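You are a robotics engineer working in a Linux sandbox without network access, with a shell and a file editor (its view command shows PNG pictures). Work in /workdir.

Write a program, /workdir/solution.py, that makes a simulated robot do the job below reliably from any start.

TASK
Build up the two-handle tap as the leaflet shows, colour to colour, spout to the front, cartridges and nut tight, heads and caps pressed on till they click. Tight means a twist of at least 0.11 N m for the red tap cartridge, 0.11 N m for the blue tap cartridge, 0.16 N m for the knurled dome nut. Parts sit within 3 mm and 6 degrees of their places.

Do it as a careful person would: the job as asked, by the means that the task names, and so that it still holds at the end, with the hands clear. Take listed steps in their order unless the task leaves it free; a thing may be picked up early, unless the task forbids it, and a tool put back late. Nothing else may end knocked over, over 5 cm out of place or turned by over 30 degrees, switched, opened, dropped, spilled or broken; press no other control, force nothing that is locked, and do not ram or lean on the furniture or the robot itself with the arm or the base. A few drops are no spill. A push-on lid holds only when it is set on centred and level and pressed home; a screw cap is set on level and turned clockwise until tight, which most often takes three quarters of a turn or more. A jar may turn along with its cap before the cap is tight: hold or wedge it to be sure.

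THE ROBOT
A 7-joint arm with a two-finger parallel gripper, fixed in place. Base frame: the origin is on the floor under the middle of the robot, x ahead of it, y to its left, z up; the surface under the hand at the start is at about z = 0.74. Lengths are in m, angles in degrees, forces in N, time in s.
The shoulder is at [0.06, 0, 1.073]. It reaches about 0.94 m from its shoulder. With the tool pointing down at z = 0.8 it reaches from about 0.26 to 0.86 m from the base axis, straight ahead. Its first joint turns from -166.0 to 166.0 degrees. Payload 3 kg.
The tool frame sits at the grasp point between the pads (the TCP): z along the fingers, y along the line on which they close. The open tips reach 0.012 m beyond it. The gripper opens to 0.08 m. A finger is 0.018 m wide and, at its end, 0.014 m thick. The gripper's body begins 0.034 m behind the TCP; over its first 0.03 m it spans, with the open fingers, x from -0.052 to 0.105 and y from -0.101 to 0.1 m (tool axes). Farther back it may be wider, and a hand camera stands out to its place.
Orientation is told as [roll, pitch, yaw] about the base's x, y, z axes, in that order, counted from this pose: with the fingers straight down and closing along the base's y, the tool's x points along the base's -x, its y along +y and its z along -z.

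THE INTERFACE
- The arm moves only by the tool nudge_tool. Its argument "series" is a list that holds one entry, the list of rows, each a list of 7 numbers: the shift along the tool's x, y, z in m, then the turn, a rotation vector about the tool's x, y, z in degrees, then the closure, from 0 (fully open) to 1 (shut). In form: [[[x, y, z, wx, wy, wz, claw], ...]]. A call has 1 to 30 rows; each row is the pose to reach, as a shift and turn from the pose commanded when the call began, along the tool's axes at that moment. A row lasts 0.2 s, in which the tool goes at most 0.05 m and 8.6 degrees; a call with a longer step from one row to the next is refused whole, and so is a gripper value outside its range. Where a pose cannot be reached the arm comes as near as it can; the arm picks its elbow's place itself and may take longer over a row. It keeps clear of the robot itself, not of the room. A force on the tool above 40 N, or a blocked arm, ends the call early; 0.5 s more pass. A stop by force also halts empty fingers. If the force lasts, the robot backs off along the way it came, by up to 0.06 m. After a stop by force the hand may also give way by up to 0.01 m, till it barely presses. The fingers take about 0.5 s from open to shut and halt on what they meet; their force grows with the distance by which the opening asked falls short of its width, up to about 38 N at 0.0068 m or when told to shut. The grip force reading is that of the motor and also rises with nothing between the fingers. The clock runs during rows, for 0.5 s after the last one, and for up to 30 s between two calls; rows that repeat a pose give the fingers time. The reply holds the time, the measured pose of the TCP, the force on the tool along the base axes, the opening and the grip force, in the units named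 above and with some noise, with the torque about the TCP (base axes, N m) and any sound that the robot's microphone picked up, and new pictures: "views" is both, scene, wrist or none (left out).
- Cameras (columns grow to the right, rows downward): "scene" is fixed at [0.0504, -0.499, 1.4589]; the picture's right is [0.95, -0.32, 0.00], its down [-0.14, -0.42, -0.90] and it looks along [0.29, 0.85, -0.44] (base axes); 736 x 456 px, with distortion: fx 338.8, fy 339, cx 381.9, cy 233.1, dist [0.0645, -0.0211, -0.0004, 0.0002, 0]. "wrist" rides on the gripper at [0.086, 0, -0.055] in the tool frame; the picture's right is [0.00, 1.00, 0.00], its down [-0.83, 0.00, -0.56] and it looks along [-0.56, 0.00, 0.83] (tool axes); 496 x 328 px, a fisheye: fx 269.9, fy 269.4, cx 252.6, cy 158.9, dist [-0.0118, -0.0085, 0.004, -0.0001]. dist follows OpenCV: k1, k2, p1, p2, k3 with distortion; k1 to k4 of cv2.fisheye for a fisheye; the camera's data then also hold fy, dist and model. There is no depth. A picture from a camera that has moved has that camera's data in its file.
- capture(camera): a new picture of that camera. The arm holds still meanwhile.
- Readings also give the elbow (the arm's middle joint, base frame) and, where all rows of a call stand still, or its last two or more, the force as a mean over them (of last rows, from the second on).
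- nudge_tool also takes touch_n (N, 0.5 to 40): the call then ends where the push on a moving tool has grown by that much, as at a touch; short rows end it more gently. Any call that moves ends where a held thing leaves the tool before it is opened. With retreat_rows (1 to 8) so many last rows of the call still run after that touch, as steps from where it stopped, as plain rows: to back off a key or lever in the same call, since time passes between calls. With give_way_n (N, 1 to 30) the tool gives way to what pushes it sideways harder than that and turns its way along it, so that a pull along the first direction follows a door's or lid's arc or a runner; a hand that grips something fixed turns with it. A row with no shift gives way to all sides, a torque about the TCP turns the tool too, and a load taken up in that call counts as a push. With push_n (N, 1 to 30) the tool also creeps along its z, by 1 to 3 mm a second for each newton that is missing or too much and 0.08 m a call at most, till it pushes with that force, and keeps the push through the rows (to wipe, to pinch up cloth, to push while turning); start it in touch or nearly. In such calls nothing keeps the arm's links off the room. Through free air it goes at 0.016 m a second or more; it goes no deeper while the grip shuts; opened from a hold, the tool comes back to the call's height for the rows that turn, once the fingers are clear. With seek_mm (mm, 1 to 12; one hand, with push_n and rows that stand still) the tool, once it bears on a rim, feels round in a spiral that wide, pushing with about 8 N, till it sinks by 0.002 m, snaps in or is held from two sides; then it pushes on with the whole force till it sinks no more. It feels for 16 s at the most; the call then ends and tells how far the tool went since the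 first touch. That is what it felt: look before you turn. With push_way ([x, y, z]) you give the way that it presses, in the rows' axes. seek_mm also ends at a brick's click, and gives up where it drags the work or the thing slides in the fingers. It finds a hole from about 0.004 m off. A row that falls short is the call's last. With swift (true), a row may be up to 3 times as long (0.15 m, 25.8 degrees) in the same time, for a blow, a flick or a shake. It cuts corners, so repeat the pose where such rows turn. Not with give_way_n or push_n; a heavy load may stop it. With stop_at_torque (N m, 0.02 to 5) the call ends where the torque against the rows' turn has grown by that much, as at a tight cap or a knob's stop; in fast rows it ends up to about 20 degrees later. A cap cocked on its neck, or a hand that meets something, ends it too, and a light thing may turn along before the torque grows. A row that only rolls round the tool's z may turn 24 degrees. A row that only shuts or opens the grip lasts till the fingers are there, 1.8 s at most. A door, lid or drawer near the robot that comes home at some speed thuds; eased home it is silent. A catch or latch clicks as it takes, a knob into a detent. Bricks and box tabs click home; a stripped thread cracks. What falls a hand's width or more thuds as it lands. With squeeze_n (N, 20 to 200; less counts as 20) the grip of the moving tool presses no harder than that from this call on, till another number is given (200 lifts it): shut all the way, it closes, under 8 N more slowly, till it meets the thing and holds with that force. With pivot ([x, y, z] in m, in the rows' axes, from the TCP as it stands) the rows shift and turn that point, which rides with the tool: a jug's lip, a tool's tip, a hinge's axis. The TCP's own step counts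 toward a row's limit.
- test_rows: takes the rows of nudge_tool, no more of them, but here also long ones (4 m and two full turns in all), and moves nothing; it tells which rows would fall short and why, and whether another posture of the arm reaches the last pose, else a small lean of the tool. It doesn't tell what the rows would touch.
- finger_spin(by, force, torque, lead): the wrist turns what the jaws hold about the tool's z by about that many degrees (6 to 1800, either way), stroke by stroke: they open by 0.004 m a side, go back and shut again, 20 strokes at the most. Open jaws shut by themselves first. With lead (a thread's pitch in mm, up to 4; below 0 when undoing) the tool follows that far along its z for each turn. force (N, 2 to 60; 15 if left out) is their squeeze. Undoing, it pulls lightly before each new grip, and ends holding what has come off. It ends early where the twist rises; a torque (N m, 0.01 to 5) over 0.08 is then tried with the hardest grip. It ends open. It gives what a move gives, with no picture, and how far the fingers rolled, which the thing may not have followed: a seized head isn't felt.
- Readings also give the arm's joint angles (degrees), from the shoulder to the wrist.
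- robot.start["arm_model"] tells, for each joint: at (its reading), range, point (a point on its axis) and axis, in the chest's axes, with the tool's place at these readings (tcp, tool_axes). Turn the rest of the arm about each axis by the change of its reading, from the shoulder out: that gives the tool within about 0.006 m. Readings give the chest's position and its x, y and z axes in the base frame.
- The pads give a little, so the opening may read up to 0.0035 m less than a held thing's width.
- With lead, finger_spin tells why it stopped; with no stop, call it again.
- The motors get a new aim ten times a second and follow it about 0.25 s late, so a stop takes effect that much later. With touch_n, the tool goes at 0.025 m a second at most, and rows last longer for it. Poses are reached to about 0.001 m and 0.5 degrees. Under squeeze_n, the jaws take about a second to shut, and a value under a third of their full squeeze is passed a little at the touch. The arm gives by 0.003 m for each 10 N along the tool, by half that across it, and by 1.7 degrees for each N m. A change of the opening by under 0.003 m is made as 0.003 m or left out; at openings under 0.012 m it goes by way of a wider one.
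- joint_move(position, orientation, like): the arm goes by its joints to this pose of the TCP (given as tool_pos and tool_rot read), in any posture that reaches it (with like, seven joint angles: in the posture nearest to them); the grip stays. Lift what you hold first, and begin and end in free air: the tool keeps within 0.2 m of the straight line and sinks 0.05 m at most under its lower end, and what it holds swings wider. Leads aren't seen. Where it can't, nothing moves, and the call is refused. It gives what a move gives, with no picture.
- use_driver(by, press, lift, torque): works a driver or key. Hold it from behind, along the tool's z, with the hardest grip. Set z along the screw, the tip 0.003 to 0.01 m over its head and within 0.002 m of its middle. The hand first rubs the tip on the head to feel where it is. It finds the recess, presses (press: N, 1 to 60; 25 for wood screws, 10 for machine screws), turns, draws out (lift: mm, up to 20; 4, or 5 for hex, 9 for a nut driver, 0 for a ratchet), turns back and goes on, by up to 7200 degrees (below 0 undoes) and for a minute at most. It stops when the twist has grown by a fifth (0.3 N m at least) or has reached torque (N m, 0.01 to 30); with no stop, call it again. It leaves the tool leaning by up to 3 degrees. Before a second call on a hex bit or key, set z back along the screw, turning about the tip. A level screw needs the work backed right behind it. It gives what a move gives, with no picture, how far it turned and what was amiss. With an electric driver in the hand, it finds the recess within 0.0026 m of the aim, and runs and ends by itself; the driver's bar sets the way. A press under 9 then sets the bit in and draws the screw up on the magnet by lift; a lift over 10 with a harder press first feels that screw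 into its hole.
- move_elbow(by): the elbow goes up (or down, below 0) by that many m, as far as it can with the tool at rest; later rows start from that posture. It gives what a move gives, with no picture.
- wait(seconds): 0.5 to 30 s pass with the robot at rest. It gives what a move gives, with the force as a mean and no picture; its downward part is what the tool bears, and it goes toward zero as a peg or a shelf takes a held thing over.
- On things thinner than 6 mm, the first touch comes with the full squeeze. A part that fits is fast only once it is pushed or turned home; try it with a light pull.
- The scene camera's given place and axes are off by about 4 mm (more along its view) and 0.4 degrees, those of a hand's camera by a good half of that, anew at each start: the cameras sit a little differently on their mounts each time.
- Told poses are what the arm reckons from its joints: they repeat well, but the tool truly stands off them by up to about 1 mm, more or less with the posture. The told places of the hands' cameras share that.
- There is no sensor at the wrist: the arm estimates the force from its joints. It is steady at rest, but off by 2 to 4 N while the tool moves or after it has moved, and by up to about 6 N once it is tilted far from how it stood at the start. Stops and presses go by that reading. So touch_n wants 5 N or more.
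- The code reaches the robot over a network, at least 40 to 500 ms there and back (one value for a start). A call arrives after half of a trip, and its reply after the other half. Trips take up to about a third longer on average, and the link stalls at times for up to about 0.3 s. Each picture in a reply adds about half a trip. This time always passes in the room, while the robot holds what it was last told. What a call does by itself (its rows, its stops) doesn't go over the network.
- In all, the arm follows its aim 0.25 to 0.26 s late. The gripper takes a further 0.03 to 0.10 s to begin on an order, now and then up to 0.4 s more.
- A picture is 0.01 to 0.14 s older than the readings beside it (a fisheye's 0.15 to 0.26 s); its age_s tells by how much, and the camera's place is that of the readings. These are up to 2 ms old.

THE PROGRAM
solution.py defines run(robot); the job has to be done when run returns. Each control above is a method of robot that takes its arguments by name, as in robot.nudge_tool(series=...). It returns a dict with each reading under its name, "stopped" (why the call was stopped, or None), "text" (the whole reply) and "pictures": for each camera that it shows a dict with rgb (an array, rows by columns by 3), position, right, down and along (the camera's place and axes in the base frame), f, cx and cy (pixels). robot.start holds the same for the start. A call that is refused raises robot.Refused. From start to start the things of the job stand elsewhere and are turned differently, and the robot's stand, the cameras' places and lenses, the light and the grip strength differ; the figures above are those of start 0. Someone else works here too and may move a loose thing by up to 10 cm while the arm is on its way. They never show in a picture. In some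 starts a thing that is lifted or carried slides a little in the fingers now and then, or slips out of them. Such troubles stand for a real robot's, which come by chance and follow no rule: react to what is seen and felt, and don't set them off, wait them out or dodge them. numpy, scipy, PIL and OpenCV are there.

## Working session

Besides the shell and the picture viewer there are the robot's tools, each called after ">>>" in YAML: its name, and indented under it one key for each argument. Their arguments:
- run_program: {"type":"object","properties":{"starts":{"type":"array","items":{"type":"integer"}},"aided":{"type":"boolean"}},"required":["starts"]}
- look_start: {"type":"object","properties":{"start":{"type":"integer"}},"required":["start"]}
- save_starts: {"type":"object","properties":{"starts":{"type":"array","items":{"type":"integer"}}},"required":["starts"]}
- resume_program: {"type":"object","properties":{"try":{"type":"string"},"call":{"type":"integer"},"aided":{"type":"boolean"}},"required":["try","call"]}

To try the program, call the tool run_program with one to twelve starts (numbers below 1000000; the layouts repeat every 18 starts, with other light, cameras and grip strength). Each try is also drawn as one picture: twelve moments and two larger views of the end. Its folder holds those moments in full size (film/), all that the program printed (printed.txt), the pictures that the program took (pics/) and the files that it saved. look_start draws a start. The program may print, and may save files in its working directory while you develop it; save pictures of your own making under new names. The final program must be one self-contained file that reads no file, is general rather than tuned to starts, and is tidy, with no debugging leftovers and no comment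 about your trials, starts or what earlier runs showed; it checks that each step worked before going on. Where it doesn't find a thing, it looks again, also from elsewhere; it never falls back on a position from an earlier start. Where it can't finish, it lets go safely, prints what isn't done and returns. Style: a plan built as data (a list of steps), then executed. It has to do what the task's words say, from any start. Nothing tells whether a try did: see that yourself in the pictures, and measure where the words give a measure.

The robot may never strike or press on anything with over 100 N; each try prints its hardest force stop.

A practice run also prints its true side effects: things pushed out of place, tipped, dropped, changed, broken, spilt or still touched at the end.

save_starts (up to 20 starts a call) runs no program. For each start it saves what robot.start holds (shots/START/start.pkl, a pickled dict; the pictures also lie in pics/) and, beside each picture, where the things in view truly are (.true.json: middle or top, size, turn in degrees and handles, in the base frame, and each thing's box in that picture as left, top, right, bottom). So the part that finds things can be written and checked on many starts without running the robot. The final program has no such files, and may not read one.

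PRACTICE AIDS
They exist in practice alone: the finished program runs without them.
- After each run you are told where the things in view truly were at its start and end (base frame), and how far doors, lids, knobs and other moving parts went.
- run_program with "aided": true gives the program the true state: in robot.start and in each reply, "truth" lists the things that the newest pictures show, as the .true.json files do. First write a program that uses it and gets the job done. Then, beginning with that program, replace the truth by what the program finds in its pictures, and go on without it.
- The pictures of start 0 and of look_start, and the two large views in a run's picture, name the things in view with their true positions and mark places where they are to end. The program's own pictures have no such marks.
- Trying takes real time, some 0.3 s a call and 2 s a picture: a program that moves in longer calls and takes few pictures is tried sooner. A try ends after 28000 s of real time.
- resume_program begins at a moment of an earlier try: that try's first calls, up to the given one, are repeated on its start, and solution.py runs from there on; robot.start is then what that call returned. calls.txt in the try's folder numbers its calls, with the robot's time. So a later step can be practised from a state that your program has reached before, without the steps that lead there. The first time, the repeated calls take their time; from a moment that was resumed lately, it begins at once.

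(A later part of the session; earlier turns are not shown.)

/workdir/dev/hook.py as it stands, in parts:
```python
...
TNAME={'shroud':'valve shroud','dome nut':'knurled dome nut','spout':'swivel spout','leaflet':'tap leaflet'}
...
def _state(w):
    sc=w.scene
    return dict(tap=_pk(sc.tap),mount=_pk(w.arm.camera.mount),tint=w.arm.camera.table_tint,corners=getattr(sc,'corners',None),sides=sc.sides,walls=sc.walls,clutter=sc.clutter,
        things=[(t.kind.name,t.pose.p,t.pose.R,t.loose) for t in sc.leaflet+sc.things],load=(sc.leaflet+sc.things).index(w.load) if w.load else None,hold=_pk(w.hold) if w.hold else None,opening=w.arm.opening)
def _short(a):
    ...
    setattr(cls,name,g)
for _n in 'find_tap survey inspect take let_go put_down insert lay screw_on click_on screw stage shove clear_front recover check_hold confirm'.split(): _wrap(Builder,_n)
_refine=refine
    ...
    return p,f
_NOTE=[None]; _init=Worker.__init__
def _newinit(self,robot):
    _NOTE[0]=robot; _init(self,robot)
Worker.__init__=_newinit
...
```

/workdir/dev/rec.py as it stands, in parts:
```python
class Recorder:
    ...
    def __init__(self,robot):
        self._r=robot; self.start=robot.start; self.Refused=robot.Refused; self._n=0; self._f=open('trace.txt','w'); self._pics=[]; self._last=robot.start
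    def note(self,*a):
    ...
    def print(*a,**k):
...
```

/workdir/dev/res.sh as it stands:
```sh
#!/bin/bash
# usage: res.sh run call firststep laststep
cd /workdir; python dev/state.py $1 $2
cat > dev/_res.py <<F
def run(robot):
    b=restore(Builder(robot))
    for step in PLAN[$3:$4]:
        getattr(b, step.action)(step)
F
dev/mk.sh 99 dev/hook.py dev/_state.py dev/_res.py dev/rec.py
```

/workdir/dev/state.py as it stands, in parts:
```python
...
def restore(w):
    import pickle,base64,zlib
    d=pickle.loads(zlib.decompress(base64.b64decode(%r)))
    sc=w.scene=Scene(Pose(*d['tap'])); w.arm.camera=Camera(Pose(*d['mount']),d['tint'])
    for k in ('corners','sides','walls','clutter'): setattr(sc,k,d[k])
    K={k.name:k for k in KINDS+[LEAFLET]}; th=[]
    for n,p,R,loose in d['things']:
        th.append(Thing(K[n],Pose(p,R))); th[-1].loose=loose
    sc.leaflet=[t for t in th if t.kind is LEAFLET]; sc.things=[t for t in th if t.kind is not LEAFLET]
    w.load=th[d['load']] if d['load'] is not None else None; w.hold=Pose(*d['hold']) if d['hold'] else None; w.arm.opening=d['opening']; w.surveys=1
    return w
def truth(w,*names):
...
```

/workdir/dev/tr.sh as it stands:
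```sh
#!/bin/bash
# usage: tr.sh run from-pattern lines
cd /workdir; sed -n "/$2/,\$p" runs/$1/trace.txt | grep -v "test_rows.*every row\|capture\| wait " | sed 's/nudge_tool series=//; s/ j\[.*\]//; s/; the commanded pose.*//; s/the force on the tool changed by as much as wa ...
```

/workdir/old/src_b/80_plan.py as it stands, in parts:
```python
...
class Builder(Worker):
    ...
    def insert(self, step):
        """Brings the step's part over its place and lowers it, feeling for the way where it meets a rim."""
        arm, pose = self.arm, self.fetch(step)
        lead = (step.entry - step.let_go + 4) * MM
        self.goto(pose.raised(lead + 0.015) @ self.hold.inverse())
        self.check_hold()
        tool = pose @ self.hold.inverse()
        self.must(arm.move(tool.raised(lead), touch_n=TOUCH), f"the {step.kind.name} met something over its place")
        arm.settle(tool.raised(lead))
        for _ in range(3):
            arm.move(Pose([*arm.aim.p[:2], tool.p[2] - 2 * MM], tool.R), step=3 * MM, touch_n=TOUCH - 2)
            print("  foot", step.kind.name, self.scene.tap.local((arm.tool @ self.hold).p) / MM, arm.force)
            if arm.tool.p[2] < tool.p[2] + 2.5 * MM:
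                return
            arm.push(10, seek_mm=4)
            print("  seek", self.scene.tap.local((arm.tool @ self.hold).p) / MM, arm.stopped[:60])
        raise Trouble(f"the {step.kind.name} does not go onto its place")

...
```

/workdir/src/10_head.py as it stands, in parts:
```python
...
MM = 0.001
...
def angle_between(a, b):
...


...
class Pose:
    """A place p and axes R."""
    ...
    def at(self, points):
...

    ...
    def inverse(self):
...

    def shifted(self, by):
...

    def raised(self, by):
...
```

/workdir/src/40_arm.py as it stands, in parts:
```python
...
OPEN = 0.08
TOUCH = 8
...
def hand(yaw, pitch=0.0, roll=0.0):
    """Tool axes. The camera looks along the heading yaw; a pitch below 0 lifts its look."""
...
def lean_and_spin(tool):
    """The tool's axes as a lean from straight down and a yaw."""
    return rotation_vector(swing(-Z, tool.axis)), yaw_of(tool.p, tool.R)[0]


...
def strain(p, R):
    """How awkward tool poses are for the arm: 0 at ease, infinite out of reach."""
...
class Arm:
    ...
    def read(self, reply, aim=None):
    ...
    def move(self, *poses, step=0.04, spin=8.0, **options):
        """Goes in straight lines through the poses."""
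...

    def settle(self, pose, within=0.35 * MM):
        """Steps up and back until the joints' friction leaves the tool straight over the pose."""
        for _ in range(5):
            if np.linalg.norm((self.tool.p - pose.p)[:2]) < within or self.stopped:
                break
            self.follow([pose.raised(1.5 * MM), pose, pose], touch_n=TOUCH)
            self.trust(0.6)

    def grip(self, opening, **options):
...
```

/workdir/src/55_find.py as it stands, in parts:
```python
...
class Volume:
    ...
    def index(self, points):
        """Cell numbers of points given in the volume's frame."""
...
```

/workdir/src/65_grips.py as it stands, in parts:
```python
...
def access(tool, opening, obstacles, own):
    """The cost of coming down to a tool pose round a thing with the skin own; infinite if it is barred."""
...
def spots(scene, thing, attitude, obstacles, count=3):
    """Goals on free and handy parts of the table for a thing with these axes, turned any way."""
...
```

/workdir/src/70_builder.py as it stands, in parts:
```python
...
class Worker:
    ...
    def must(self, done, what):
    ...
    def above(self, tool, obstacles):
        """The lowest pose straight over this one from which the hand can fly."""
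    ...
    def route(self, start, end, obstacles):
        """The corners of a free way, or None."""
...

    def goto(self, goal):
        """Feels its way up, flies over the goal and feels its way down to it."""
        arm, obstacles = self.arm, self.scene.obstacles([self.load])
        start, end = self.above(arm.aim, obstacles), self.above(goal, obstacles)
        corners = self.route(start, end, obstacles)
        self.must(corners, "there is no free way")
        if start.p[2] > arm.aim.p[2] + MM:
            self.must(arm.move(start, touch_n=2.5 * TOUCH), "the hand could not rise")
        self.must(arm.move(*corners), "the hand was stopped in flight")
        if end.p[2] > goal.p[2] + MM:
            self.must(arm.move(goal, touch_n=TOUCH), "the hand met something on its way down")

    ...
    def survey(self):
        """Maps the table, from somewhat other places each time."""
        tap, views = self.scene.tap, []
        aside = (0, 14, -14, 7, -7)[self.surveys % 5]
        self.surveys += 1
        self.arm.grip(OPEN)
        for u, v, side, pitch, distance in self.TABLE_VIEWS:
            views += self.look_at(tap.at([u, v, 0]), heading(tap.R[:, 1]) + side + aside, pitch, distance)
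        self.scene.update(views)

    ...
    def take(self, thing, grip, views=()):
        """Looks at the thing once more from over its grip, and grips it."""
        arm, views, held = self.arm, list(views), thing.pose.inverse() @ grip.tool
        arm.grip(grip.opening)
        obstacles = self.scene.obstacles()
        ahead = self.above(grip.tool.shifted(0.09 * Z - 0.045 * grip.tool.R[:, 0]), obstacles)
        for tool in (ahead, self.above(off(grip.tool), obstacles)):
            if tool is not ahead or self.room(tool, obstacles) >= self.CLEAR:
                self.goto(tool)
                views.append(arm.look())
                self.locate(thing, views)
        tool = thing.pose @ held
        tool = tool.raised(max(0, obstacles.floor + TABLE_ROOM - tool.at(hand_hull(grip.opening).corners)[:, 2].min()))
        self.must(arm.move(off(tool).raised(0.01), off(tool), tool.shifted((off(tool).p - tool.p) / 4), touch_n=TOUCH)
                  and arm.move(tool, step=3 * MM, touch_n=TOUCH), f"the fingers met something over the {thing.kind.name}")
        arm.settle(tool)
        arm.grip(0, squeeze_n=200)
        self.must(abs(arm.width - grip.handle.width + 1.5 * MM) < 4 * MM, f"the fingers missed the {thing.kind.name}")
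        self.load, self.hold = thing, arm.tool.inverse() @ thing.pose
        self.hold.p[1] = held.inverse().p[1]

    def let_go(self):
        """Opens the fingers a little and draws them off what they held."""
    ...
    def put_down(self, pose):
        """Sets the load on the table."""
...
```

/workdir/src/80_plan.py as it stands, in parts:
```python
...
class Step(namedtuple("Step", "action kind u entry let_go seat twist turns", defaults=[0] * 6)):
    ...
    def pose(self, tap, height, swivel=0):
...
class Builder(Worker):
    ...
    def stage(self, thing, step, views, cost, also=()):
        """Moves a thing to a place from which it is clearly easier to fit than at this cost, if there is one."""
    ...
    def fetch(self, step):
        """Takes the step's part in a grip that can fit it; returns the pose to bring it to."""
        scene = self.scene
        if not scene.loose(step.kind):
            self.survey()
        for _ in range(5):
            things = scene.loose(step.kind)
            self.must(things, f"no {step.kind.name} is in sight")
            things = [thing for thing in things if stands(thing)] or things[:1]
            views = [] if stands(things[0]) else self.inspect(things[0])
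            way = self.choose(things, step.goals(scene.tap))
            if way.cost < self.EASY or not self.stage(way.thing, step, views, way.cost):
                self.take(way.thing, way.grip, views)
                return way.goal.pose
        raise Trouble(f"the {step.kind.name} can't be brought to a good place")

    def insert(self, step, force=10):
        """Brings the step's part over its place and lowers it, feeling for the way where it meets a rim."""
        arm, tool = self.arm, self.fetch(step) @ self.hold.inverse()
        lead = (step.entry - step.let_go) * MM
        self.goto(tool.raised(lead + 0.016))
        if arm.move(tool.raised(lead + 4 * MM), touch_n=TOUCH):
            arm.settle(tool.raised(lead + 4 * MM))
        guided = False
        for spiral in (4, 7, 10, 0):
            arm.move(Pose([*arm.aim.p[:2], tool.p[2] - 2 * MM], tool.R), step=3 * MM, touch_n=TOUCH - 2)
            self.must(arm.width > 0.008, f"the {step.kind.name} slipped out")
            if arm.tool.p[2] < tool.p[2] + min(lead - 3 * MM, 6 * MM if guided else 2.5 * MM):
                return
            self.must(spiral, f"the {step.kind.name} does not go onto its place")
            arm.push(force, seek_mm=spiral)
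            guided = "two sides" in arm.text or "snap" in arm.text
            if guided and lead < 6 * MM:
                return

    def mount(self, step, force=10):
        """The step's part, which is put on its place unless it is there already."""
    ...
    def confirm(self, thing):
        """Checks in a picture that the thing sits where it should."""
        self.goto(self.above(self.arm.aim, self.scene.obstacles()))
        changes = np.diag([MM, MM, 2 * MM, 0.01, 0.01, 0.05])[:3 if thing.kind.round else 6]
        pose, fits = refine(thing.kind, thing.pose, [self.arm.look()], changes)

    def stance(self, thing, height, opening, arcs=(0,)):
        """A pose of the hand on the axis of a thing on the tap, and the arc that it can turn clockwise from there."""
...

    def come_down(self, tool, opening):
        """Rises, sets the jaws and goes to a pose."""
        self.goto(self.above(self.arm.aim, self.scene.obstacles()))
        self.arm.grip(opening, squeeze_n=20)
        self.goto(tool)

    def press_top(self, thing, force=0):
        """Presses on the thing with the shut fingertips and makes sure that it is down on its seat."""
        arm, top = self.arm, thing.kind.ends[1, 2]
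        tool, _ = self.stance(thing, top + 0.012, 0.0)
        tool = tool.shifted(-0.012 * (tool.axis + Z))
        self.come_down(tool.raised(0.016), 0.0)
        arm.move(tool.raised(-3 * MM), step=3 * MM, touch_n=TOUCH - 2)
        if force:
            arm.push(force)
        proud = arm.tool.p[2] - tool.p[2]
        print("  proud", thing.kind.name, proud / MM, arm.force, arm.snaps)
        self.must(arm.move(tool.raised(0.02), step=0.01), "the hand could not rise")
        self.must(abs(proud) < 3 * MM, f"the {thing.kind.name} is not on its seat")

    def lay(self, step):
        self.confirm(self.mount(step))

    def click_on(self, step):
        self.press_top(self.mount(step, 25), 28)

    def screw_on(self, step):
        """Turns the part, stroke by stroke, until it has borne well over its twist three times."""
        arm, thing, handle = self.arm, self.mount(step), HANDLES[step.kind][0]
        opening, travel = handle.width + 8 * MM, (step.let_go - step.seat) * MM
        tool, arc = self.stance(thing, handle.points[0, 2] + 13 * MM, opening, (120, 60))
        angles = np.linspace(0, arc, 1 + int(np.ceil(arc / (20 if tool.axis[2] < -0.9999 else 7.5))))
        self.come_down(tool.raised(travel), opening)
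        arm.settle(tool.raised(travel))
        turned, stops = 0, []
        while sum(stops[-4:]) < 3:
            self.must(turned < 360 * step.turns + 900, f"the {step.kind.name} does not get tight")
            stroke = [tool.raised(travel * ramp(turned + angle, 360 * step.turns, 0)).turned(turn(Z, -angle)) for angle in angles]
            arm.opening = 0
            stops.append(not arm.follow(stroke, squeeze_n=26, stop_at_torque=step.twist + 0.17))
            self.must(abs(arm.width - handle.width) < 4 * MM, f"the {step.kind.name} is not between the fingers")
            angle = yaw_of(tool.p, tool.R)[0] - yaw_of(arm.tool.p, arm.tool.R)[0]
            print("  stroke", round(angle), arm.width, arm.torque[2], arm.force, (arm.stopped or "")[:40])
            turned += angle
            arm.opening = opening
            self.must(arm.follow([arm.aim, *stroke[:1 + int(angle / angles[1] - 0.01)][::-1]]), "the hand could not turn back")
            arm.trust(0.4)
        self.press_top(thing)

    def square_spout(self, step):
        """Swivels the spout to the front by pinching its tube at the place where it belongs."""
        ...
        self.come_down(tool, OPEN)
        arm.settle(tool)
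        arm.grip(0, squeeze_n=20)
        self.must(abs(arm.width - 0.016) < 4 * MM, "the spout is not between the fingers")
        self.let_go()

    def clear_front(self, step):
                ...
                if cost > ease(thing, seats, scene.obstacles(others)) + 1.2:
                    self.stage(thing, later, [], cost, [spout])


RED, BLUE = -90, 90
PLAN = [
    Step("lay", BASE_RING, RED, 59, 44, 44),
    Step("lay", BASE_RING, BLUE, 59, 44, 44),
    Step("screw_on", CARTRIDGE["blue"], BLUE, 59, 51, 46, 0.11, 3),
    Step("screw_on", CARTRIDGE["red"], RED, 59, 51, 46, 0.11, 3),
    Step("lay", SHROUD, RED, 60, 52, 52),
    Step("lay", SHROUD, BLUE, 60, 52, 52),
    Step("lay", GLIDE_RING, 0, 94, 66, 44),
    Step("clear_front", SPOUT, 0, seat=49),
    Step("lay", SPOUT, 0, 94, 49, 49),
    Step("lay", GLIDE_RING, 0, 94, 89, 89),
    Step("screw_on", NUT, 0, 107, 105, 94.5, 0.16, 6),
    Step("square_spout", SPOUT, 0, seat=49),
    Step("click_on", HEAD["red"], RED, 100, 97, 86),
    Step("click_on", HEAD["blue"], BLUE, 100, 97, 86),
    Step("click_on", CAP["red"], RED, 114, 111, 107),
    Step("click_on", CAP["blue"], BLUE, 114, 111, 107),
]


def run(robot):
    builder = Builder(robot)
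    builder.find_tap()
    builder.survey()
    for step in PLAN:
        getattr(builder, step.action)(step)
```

>>> resume_program:
  try: "026_start9"
  call: 791
  aided: true

```text
start 9: the program ran to its end; ended at 1507 s after 146 calls; force stops 1, the hardest at 40 N; side effects: none; picture: runs/029_start9/film.png
truly, at the start (base frame, m): base ring middle [0.115, 0.661, 0.744], turned 121.0 degrees; valve shroud middle [0.104, 0.4, 0.756], turned -104.0 degrees; base ring middle [0.075, 0.508, 0.744], turned -149.0 degrees; valve shroud middle [0.192, 0.478, 0.756], turned -11.0 degrees; glide ring middle [0.414, 0.439, 0.742], turned 171.0 degrees; glide ring middle [0.516, 0.404, 0.742], turned 10.0 degrees; swivel spout middle [0.666, 0.502, 0.794], turned -10.0 degrees; red tap cartridge middle [0.215, 0.571, 0.77], turned 2.0 degrees; red tap head middle [0.356, 0.363, 0.754], turned 15.0 degrees; red index cap middle [0.298, 0.468, 0.747], turned 130.0 degrees; blue tap cartridge middle [0.155, 0.569, 0.77], turned 2.0 degrees; blue tap head middle [0.279, 0.392, 0.754], turned 11.0 degrees; blue index cap middle [0.352, 0.458, 0.747], turned -14.0 degrees; knurled dome nut middle [0.48, 0.464, 0.752], turned -96.0 degrees
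truly, at the end (base frame, m): base ring middle [0.311, 0.574, 0.788], turned -179.0 degrees; valve shroud middle [0.49, 0.575, 0.808], turned 166.0 degrees; base ring middle [0.491, 0.575, 0.788], turned 80.0 degrees; valve shroud middle [0.311, 0.575, 0.808], turned 9.0 degrees; glide ring middle [0.4, 0.576, 0.832], turned 179.0 degrees; glide ring middle [0.4, 0.575, 0.787], turned 18.0 degrees; swivel spout middle [0.4, 0.495, 0.828], turned 0.0 degrees; red tap head middle [0.31, 0.575, 0.84], turned -6.0 degrees; red index cap middle [0.31, 0.575, 0.855], turned -169.0 degrees; blue tap head middle [0.49, 0.575, 0.84], turned 32.0 degrees; blue index cap middle [0.49, 0.575, 0.855], turned -115.0 degrees; knurled dome nut middle [0.4, 0.575, 0.846], turned -79.0 degrees; tap leaflet middle [0.393, 0.737, 0.873], turned -1.0 degrees; spout rest middle [0.667, 0.505, 0.763], turned -10.0 degrees; valve block middle [0.185, 0.57, 0.748], turned 2.0 degrees
  TRUE swivel spout [ -8.92 -78.96  88.41] foot 45.0 yaw -6.0 tilt 1
  TRUE knurled dome nut [ -1.08   1.06 106.41] foot 95.0 yaw -79.0 tilt 0
  TRUE swivel spout [ -0.92 -78.94  88.41] foot 45.0 yaw 0.0 tilt 1
  TRUE knurled dome nut [ -1.08   1.06 106.41] foot 95.0 yaw -79.0 tilt 0
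  TRUE spout rest [266.06 -68.4   23.41] foot 0.0 yaw -10.0 tilt 0
  proud red head 0.2119480208557789 [-4.6 -9.9 28.8] 1
  TRUE swivel spout [ -0.92 -78.94  88.41] foot 45.0 yaw 0.0 tilt 1
  TRUE red tap head [-91.08   0.88 100.41] foot 86.0 yaw -6.0 tilt 0
  TRUE blue tap head [-121.71 -182.19   14.41] foot 0.0 yaw 11.0 tilt 0
  TRUE spout rest [266.06 -68.4   23.41] foot 0.0 yaw -10.0 tilt 0
  proud blue head 0.3119480208557679 [-0.2 -0.2  1.5] 2
  TRUE swivel spout [ -0.92 -78.94  88.41] foot 45.0 yaw 0.0 tilt 1
  TRUE red tap head [-91.08   0.88 100.41] foot 86.0 yaw -6.0 tilt 0
  TRUE blue tap head [ 88.92   1.24 100.41] foot 86.0 yaw 32.0 tilt 0
  TRUE spout rest [266.06 -68.4   23.41] foot 0.0 yaw -10.0 tilt 0
  proud red cap 1.2119480208557798 [-5.4 -7.9 27.1] 3
  TRUE swivel spout [ -0.92 -78.94  88.41] foot 45.0 yaw 0.0 tilt 1
  TRUE red index cap [-91.08   0.88 115.41] foot 108.0 yaw -169.0 tilt 0
  TRUE blue index cap [  79.21 -138.78    7.41] foot 0.0 yaw -24.0 tilt 0
  proud blue cap 1.3119480208557688 [-7.2 -7.3 28.2] 4
  TRUE swivel spout [ -0.92 -78.94  88.41] foot 45.0 yaw 0.0 tilt 1
  TRUE red index cap [-91.08   0.88 115.41] foot 108.0 yaw -169.0 tilt 0
  TRUE blue index cap [ 88.92   1.24 115.41] foot 108.0 yaw -115.0 tilt 0
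  TRUE spout rest [266.06 -68.4   23.41] foot 0.0 yaw -10.0 tilt 0
```

```bash
cd /workdir; dev/tr.sh 029_start9 "click_on blue head" 200 | grep -v "refine\|views=" | sed 's/push_way=\[[^]]*\]//' | awk 'NR>12' | cut -c1-200 | head -64
```

```text
66 3rows claw1.00 touch_n=8 t1384.1 p[0.4911, 0.574, 0.8602] r[0.0, 0.0, 80.6] F[-1.5, 1.2, 1.0] Tz-0.06 w0.0433 
67 3rows claw1.00 touch_n=6 t1385.5 p[0.4906, 0.5746, 0.8532] r[-0.3, -0.3, 80.6] F[-3.0, 0.0, 3.9] Tz0.02 w0.0433 
68 1rows claw1.00 t1386.5 p[0.4906, 0.5746, 0.8532] r[-0.2, -0.3, 80.6] F[-2.7, 0.4, 4.0] Tz0.01 w0.0433 
# >> let_go [118s]
69 1rows claw0.36 t1387.8 p[0.4907, 0.5744, 0.852] r[-0.2, -0.3, 80.6] F[-2.1, 0.9, 1.1] Tz-0.01 w0.0511
70 1rows claw0.36 touch_n=16 t1389.7 p[0.491, 0.5742, 0.8768] r[-0.2, -0.4, 80.6] F[-0.3, 1.3, -0.1] Tz-0.1 w0.0511 
73 1rows claw0.36 touch_n=20.0 t1391.6 p[0.491, 0.5741, 0.8871] r[-0.2, -0.3, 80.6] F[-0.5, 1.0, 0.1] Tz-0.12 w0.0511 
74 1rows claw0.36 t1392.6 p[0.4909, 0.5742, 0.8869] r[-0.2, -0.3, 80.6] F[-0.5, 1.0, 0.1] Tz-0.12 w0.0511 
75 1rows claw1.00 squeeze_n=20 t1395.1 p[0.4909, 0.5742, 0.8876] r[-0.2, -0.3, 80.1] F[-0.8, 0.5, 0.3] Tz-0.01 w0.0
77 1rows claw1.00 t1396.5 p[0.4912, 0.5742, 0.8821] r[0.0, -0.1, 82.9] F[-0.1, 0.1, 1.2] Tz-0.01 w0.0 
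78 7rows claw1.00 touch_n=6 t1398.4 p[0.4914, 0.5743, 0.8751] r[0.0, -0.1, 82.9] F[-1.7, -0.1, 1.7] Tz-0.03 w0.0 stopped in row 5: touch
79 8rows claw1.00 push_n=28  t1400.1 p[0.4907, 0.5742, 0.8659] r[0.0, 0.1, 82.9] F[-0.2, -0.2, 1.5] Tz-0.08 w0.0 | heard: snap | stops so far: 1,
#   proud blue head 0.3119480208557679 [-0.2 -0.2  1.5] 2
80 2rows claw1.00 t1401.4 p[0.4911, 0.5736, 0.8848] r[0.0, 0.0, 82.9] F[-0.3, 0.1, 1.6] Tz0.02 w0.0 stops so far: 1, the hardest at 40 N
#   TRUE swivel spout [ -0.92 -78.94  88.41] foot 45.0 yaw 0.0 tilt 1
#   TRUE red tap head [-91.08   0.88 100.41] foot 86.0 yaw -6.0 tilt 0
#   TRUE blue tap head [ 88.92   1.24 100.41] foot 86.0 yaw 32.0 tilt 0
#   TRUE spout rest [266.06 -68.4   23.41] foot 0.0 yaw -10.0 tilt 0
# >> click_on red cap@-90 [130s]
# >> insert red cap@-90  [130s]
# >> take red cap grip(c0.9 w22 lean0 roll0)  [130s]
82 1rows claw0.60 t1403.3 p[0.4911, 0.5737, 0.8848] r[-0.1, 0.0, 82.9] F[-0.2, 0.1, 1.7] Tz0.02 w0.032 | stops so far: 1, the hardest at 40 N
84 9rows claw0.60 t1406.3 p[0.3378, 0.4914, 0.8493] r[-0.1, 0.0, 32.9] F[-1.6, -0.8, 1.9] Tz-0.04 w0.032 stops so far: 1, the hardest at 40 N
87 6rows claw0.60 t1409.9 p[0.2998, 0.4671, 0.8348] r[0.0, 0.0, 33.0] F[0.1, 0.8, 1.6] Tz0.02 w0.032 stops so far: 1, the hardest at 40 N
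89 6rows claw0.60 touch_n=8 t1415.2 p[0.2983, 0.4669, 0.7652] r[-0.1, 0.0, 33.0] F[-0.8, -1.0, 1.8] Tz-0.05 w0.032 stops so far: 1, the hardest at 40 N
90 3rows claw0.60 touch_n=8 t1416.7 p[0.2987, 0.4675, 0.7592] r[-0.1, 0.0, 33.0] F[-0.9, -0.4, 1.9] Tz-0.06 w0.032 stops so far: 1, the hardest at 40 N
91 1rows claw1.00 squeeze_n=200 t1417.9 p[0.2989, 0.4674, 0.7593] r[-0.1, 0.0, 33.0] F[-0.9, -0.4, 2.0] Tz-0.06 w0.0207 | stops so far: 1, the hardest at 40 N
93 2rows claw1.00 touch_n=20.0 t1422.0 p[0.2984, 0.4667, 0.8291] r[-0.1, 0.1, 32.9] F[-1.1, 0.1, 1.8] Tz0.06 w0.0207 stops so far: 1, the hardest at 40 N
94 11rows claw1.00 t1425.0 p[0.3121, 0.5738, 0.8893] r[-0.4, -0.3, 92.9] F[-1.7, -1.0, 1.8] Tz0.04 w0.0207 stops so far: 1, the hardest at 40 N
95 1rows claw1.00 touch_n=8 t1426.3 p[0.3107, 0.574, 0.8773] r[0.0, 0.0, 92.7] F[-1.9, -0.5, 3.3] Tz-0.1 w0.0207 stops so far: 1, the hardest at 40 N
96 3rows claw1.00 touch_n=8 t1427.8 p[0.3111, 0.574, 0.8774] r[0.0, 0.0, 93.2] F[-2.4, -0.6, 2.9] Tz-0.14 w0.0207 stops so far: 1, the hardest at 40 N
97 3rows claw1.00 touch_n=8 t1429.2 p[0.3108, 0.5751, 0.877] r[0.0, 0.0, 93.2] F[-2.2, 0.0, 2.6] Tz-0.03 w0.0207 stops so far: 1, the hardest at 40 N
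98 3rows claw1.00 touch_n=8 t1430.7 p[0.3111, 0.5747, 0.8775] r[0.1, 0.0, 92.7] F[-1.5, 0.3, 2.4] Tz-0.12 w0.0207 stops so far: 1, the hardest at 40 N
99 4rows claw1.00 touch_n=6 t1432.3 p[0.3112, 0.5748, 0.869] r[0.1, 0.0, 92.7] F[-1.2, 0.0, 1.7] Tz0.01 w0.0207 stops so far: 1, the hardest at 40 N
100 1rows claw1.00 t1433.3 p[0.3112, 0.5748, 0.8689] r[0.0, 0.0, 92.7] F[-0.9, -0.2, 1.6] Tz-0.01 w0.0207 stops so far: 1, the hardest at 40 N
# >> let_go [157s]
101 1rows claw0.64 t1434.9 p[0.3112, 0.5748, 0.8689] r[0.0, 0.0, 93.2] F[-0.6, 0.0, 1.4] Tz-0.02 w0.0285 | stops so far: 1, the hardest at 40 N
102 1rows claw0.64 touch_n=16 t1436.8 p[0.3112, 0.5745, 0.8938] r[0.1, 0.0, 93.2] F[-0.9, -0.1, 1.7] Tz0.0 w0.0285 stops so far: 1, the hardest at 40 N
105 1rows claw0.64 t1438.7 p[0.311, 0.5745, 0.8938] r[0.0, 0.0, 93.2] F[-1.0, -0.1, 1.7] Tz-0.01 w0.0285 | stops so far: 1, the hardest at 40 N
106 1rows claw1.00 squeeze_n=20 t1440.7 p[0.3113, 0.5747, 0.8938] r[-0.3, -0.3, 92.9] F[-0.6, 0.7, 1.7] Tz-0.11 w0.0 | stops so far: 1, the hardest at 40 N
108 1rows claw1.00 t1442.2 p[0.311, 0.5734, 0.8894] r[-0.3, -0.3, 96.2] F[-1.3, 1.1, 2.2] Tz0.0 w0.0 stops so far: 1, the hardest at 40 N
109 7rows claw1.00 touch_n=6 t1444.5 p[0.3113, 0.5744, 0.8759] r[-0.3, -0.3, 96.1] F[-1.5, 1.0, 3.0] Tz0.0 w0.0 stops so far: 1, the hardest at 40 N | stopped in row 7: touch
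110 8rows claw1.00 push_n=28  t1446.9 p[0.3112, 0.5744, 0.8743] r[-0.2, -0.1, 96.6] F[-5.4, -7.9, 27.1] Tz0.02 w0.0 | heard: snap | stops so far: 
#   proud red cap 1.2119480208557798 [-5.4 -7.9 27.1] 3
111 2rows claw1.00 t1448.1 p[0.3106, 0.5743, 0.8813] r[-0.1, 0.1, 96.3] F[-0.8, 0.4, 1.7] Tz0.01 w0.0 stops so far: 1, the hardest at 40 N
#   TRUE swivel spout [ -0.92 -78.94  88.41] foot 45.0 yaw 0.0 tilt 1
#   TRUE red index cap [-91.08   0.88 115.41] foot 108.0 yaw -169.0 tilt 0
#   TRUE blue index cap [  79.21 -138.78    7.41] foot 0.0 yaw -24.0 tilt 0
# >> click_on blue cap@90 [169s]
# >> insert blue cap@90  [169s]
# >> take blue cap grip(c1.2 w22 lean0 roll0)  [170s]
113 1rows claw0.60 t1450.1 p[0.3108, 0.5742, 0.8812] r[-0.1, 0.1, 96.2] F[-0.8, 0.4, 1.8] Tz0.0 w0.032 | stops so far: 1, the hardest at 40 N
115 9rows claw0.60 t1453.1 p[0.4361, 0.4439, 0.8823] r[0.1, 0.0, 165.9] F[-1.3, 0.6, 0.7] Tz-0.09 w0.032 stops so far: 1, the hardest at 40 N
118 2rows claw0.60 t1456.0 p[0.4808, 0.4335, 0.8197] r[0.2, 0.0, 165.6] F[-1.5, 1.4, 1.2] Tz0.06 w0.032 stops so far: 1, the hardest at 40 N
120 5rows claw0.60 touch_n=8 t1460.8 p[0.4812, 0.4332, 0.7627] r[0.1, 0.1, 165.6] F[-1.0, 0.2, 2.4] Tz-0.11 w0.032 stops so far: 1, the hardest at 40 N
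121 2rows claw0.60 touch_n=8 t1462.1 p[0.4811, 0.4333, 0.7583] r[0.1, 0.1, 165.6] F[-0.2, 1.0, 2.3] Tz-0.01 w0.032 stops so far: 1, the hardest at 40 N
122 3rows claw0.60 touch_n=8 t1463.5 p[0.4811, 0.4334, 0.7586] r[-0.1, -0.2, 166.0] F[-0.4, 1.3, 2.2] Tz0.04 w0.032 stops so far: 1, the hardest at 40 N
123 3rows claw0.60 touch_n=8 t1464.9 p[0.4821, 0.434, 0.7588] r[-0.1, -0.2, 166.0] F[-1.2, 0.8, 2.3] Tz0.01 w0.032 stops so far: 1, the hardest at 40 N
124 3rows claw0.60 touch_n=8 t1466.4 p[0.4811, 0.4336, 0.7589] r[-0.1, -0.2, 166.0] F[-0.9, 0.9, 2.1] Tz0.09 w0.032 stops so far: 1, the hardest at 40 N
125 3rows claw0.60 touch_n=8 t1467.9 p[0.4813, 0.4336, 0.7592] r[0.2, 0.3, 165.5] F[-0.9, 1.3, 1.9] Tz-0.11 w0.032 stops so far: 1, the hardest at 40 N
126 1rows claw1.00 squeeze_n=200 t1469.1 p[0.4814, 0.4335, 0.7592] r[0.2, 0.3, 165.5] F[-1.0, 1.3, 1.9] Tz-0.11 w0.0203 | stops so far: 1, the hardest at 40 N
128 2rows claw1.00 touch_n=20.0 t1473.1 p[0.4813, 0.4339, 0.8289] r[0.2, 0.3, 165.5] F[-1.3, 0.4, 1.0] Tz-0.07 w0.0203 stops so far: 1, the hardest at 40 N
129 15rows claw1.00 t1477.0 p[0.4915, 0.5733, 0.8891] r[0.2, 0.4, 75.7] F[-2.0, 0.3, 0.9] Tz0.01 w0.0203 stops so far: 1, the hardest at 40 N
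130 1rows claw1.00 touch_n=8 t1478.4 p[0.4908, 0.5735, 0.8779] r[0.1, 0.4, 75.3] F[-1.5, 0.3, 1.5] Tz0.09 w0.0203 stops so far: 1, the hardest at 40 N
```

View /workdir/runs/029_start9/film.png

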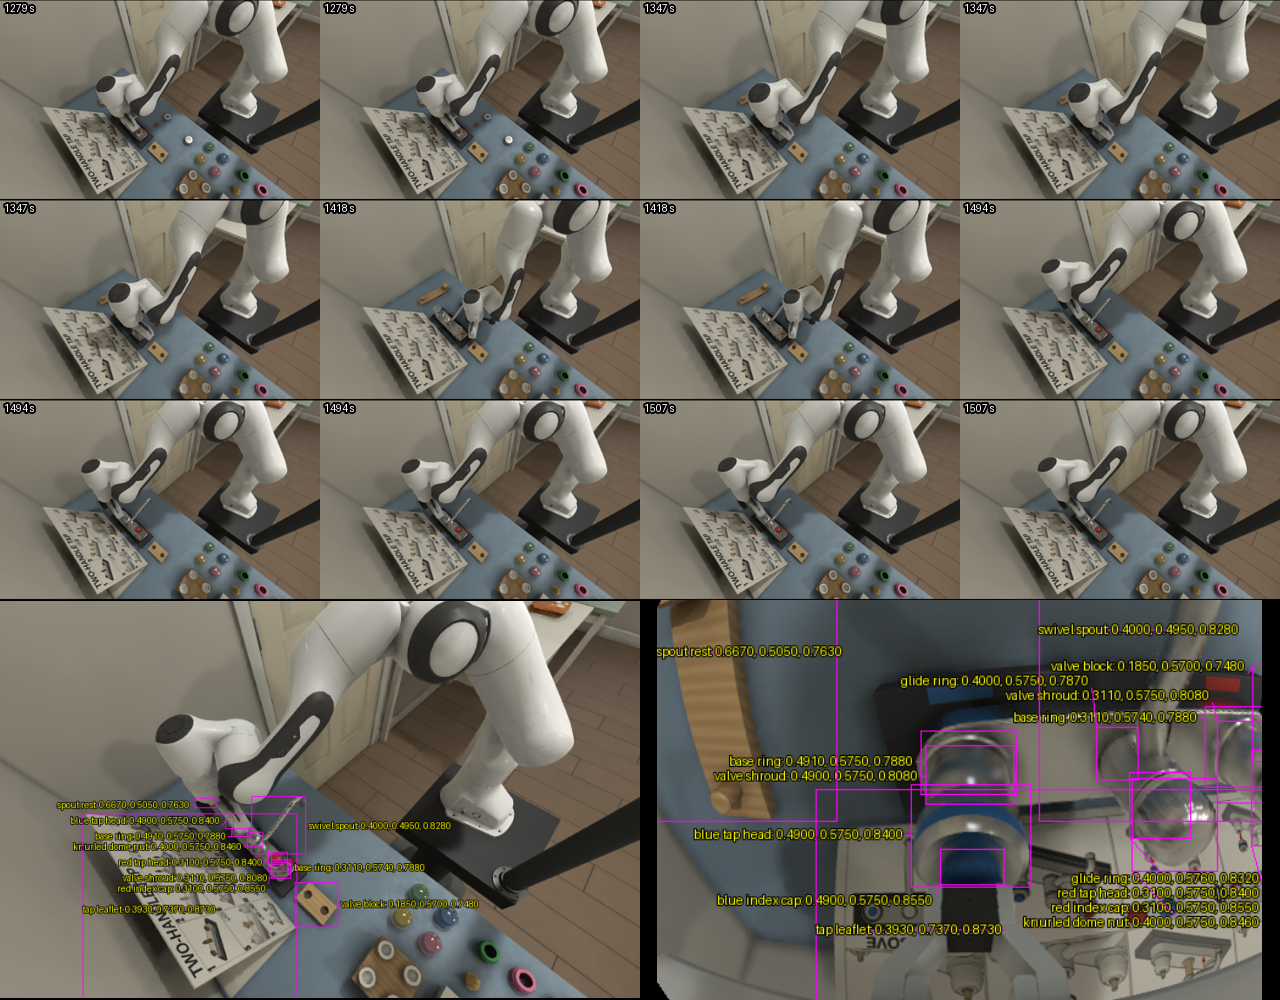

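```bash
cd /workdir; python - <<'E'
p='src/40_arm.py'; s=open(p).read()
s=s.replace('within=0.35 * MM','within=0.45 * MM').replace('''        for _ in range(5):
            if np.linalg.norm((self.tool.p - pose.p)[:2])''','''        for _ in range(3):
            if np.linalg.norm((self.tool.p - pose.p)[:2])''')
open(p,'w').write(s)
p='src/70_builder.py'; s=open(p).read()
s=s.replace('''        arm.settle(tool)
        arm.grip(0, squeeze_n=200)''','''        arm.grip(0, squeeze_n=200)''')
s=s.replace('''    def goto(self, goal):
        """Feels its way up, flies over the goal and feels its way down to it."""
        arm, obstacles = self.arm, self.scene.obstacles([self.load])
        start, end = self.above(arm.aim, obstacles), self.above(goal, obstacles)
        corners = self.route(start, end, obstacles)
        self.must(corners, "there is no free way")
        if start.p[2] > arm.aim.p[2] + MM:
            self.must(arm.move(start, touch_n=2.5 * TOUCH), "the hand could not rise")
        self.must(arm.move(*corners), "the hand was stopped in flight")
''','''    def rise(self):
        """Feels its way up to where the hand can fly."""
        start = self.above(self.arm.aim, self.scene.obstacles([self.load]))
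        if start.p[2] > self.arm.aim.p[2] + MM:
            self.must(self.arm.move(start, touch_n=2.5 * TOUCH), "the hand could not rise")

    def goto(self, goal, opening=None):
        """Rises, sets the jaws, flies over the goal and feels its way down to it."""
        arm, obstacles = self.arm, self.scene.obstacles([self.load])
        self.rise()
        if opening is not None:
            arm.grip(opening)
            self.rise()
        end = self.above(goal, obstacles)
        corners = self.route(arm.aim, end, obstacles)
        self.must(corners, "there is no free way")
        self.must(arm.move(*corners), "the hand was stopped in flight")
''')
s=s.replace('''        arm.grip(grip.opening)
        obstacles = self.scene.obstacles()
''','''        self.rise()
        arm.grip(grip.opening)
        obstacles = self.scene.obstacles()
''')
s=s.replace('''        self.arm.grip(OPEN)
        for u, v,''','''        self.rise()
        self.arm.grip(OPEN)
        for u, v,''')
s=s.replace('''                arm.grip(0, squeeze_n=20)
                self.goto(tool)
''','''                self.goto(tool, 0.0)
''')
open(p,'w').write(s)
p='src/80_plan.py'; s=open(p).read()
a=s.index('    def come_down('); b=s.index('    def lay(self, step):')
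s=s[:a]+'''    def press_top(self, thing, force=TOUCH):
        """Presses on the thing with the shut fingertips and makes sure that it is down on its seat."""
        arm, top = self.arm, thing.kind.ends[1, 2]
        tool, _ = self.stance(thing, top + 0.012, 0.0)
        tool = tool.shifted(-0.012 * (tool.axis + Z))
        self.goto(tool.raised(0.014), 0.0)
        arm.move(tool.raised(-0.004 - 0.3 * MM * force), step=1.5 * MM, touch_n=force)
        proud = arm.tool.p[2] - tool.p[2]
        print("  proud", thing.kind.name, round(proud / MM, 1), arm.force, arm.snaps)
        self.must(arm.move(tool.raised(0.02), step=0.01), "the hand could not rise")
        self.must(abs(proud) < 3 * MM, f"the {thing.kind.name} is not on its seat")

'''+s[b:]
s=s.replace('self.come_down(','self.goto(')
s=s.replace("        self.goto(self.above(self.arm.aim, self.scene.obstacles()))\n","        self.rise()\n")
s=s.replace("self.press_top(self.mount(step, 25), 28)","self.press_top(self.mount(step, 25), 27)")
s=s.replace("114, 111, 107)","114, 111, 107.6)")
s=s.replace('''            print("  stroke", round(angle), arm.width, arm.torque[2], arm.force, (arm.stopped or "")[:40])\n''','')
s=s.replace('''        self.press_top(thing)

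    def square''','''        print("  strokes", "".join(".x"[s] for s in stops), round(turned), arc, round(angle_between(tool.axis, -Z)))
        self.press_top(thing)

    def square''')
s=s.replace('''                    self.stage(thing, later, [], cost, [spout])
''','''                    self.stage(thing, later, [], cost, [spout])

    def free_hand(self):
        """Puts down what the hand still holds and rises."""
        thing, scene = self.load, self.scene
        if thing and self.arm.width > 0.008:
            self.rise()
            obstacles = scene.obstacles([thing])
            goals = spots(scene, thing, thing.pose.R, obstacles)
            for goal in sorted(goals, key=lambda goal: goal.cost + strain(*vars(goal.pose @ self.hold.inverse()).values())):
                tool = goal.pose @ self.hold.inverse()
                if access(tool, self.arm.width + 8 * MM, obstacles, np.zeros((0, 3))) < np.inf:
                    self.put_down(goal.pose)
                    break
        else:
            self.load = None
            self.let_go()
        self.rise()

    def carry_out(self, step):
        """Does a step; after a mishap it frees the hand, looks at everything again and starts the step anew."""
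        for tries_left in (3, 2, 1, 0):
            try:
                return getattr(self, step.action)(step)
            except Trouble as trouble:
                if not tries_left:
                    raise
                print(f"Trying again, as {trouble}.")
                self.free_hand()
                self.survey()
''')
s=s.replace('''    for step in PLAN:
        getattr(builder, step.action)(step)''','''    for step in PLAN:
        builder.carry_out(step)
    builder.rise()''')
open(p,'w').write(s)
p='dev/rec.py'; s=open(p).read()
s=s.replace('''            return r
        return call''','''            self.watch(r)
            return r
        return call
    def watch(self,r):
        w=_NOTE[1]
        if not (w and getattr(w,'load',None) and r.get('truth') and 'tool_pos' in r): self._held=None; return
        roll,pitch,yaw=r['tool_rot']; tool=Pose(r['tool_pos'],hand(yaw,pitch,roll)); name=TNAME.get(w.load.kind.name,w.load.kind.name)
        tr=r['truth']; tr=tr['things'] if isinstance(tr,dict) else tr
        c=[t for t in tr if t['name']==name]
        if not c: return
        want=(tool@w.hold).at(w.load.kind.middle); t=min(c,key=lambda t:np.linalg.norm(t['centre']-want))
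        d=tool.R.T@(t['centre']-want)*1e3; tilt=t['tilt']-angle_between((tool@w.hold).axis,Z)
        if self._held is None: self.note('HELD',name,d,round(tilt))
        elif np.linalg.norm(d-self._held[0])>2 or abs(tilt-self._held[1])>2.5: print('  SLID',name,'call',self._n,d,round(tilt),'w',r['gripper_width'])
        else: return
        self._held=(d,tilt)''').replace("self._pics=[];","self._pics=[]; self._held=None;")
s=s.replace("[:400]","[:400]; extra=__import__('re').sub(r'stops so far[^|]*\\|? ?','',extra)")
open(p,'w').write(s)
p='dev/hook.py'; s=open(p).read()
s=s.replace("_NOTE=[None];","_NOTE=[None,None];").replace("_NOTE[0]=robot;","_NOTE[:]=robot,self;").replace("clear_front recover check_hold confirm","clear_front free_hand square_spout press_top confirm")
s=s.replace("opening=w.arm.opening)","opening=w.arm.opening,fitted={PLAN.index(s):(sc.leaflet+sc.things).index(t) for s,t in getattr(w,'fitted',{}).items()})")
open(p,'w').write(s)
p='dev/state.py'; s=open(p).read()
s=s.replace("w.surveys=1\n","w.surveys=1; w.fitted={PLAN[i]:th[k] for i,k in d.get('fitted',{}).items()}\n")
open(p,'w').write(s)
E
sed -i 's/getattr(b, step.action)(step)/b.carry_out(step)/' dev/res.sh
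dev/mk.sh 99 dev/hook.py dev/rec.py
```

```text
1794 solution.py
```

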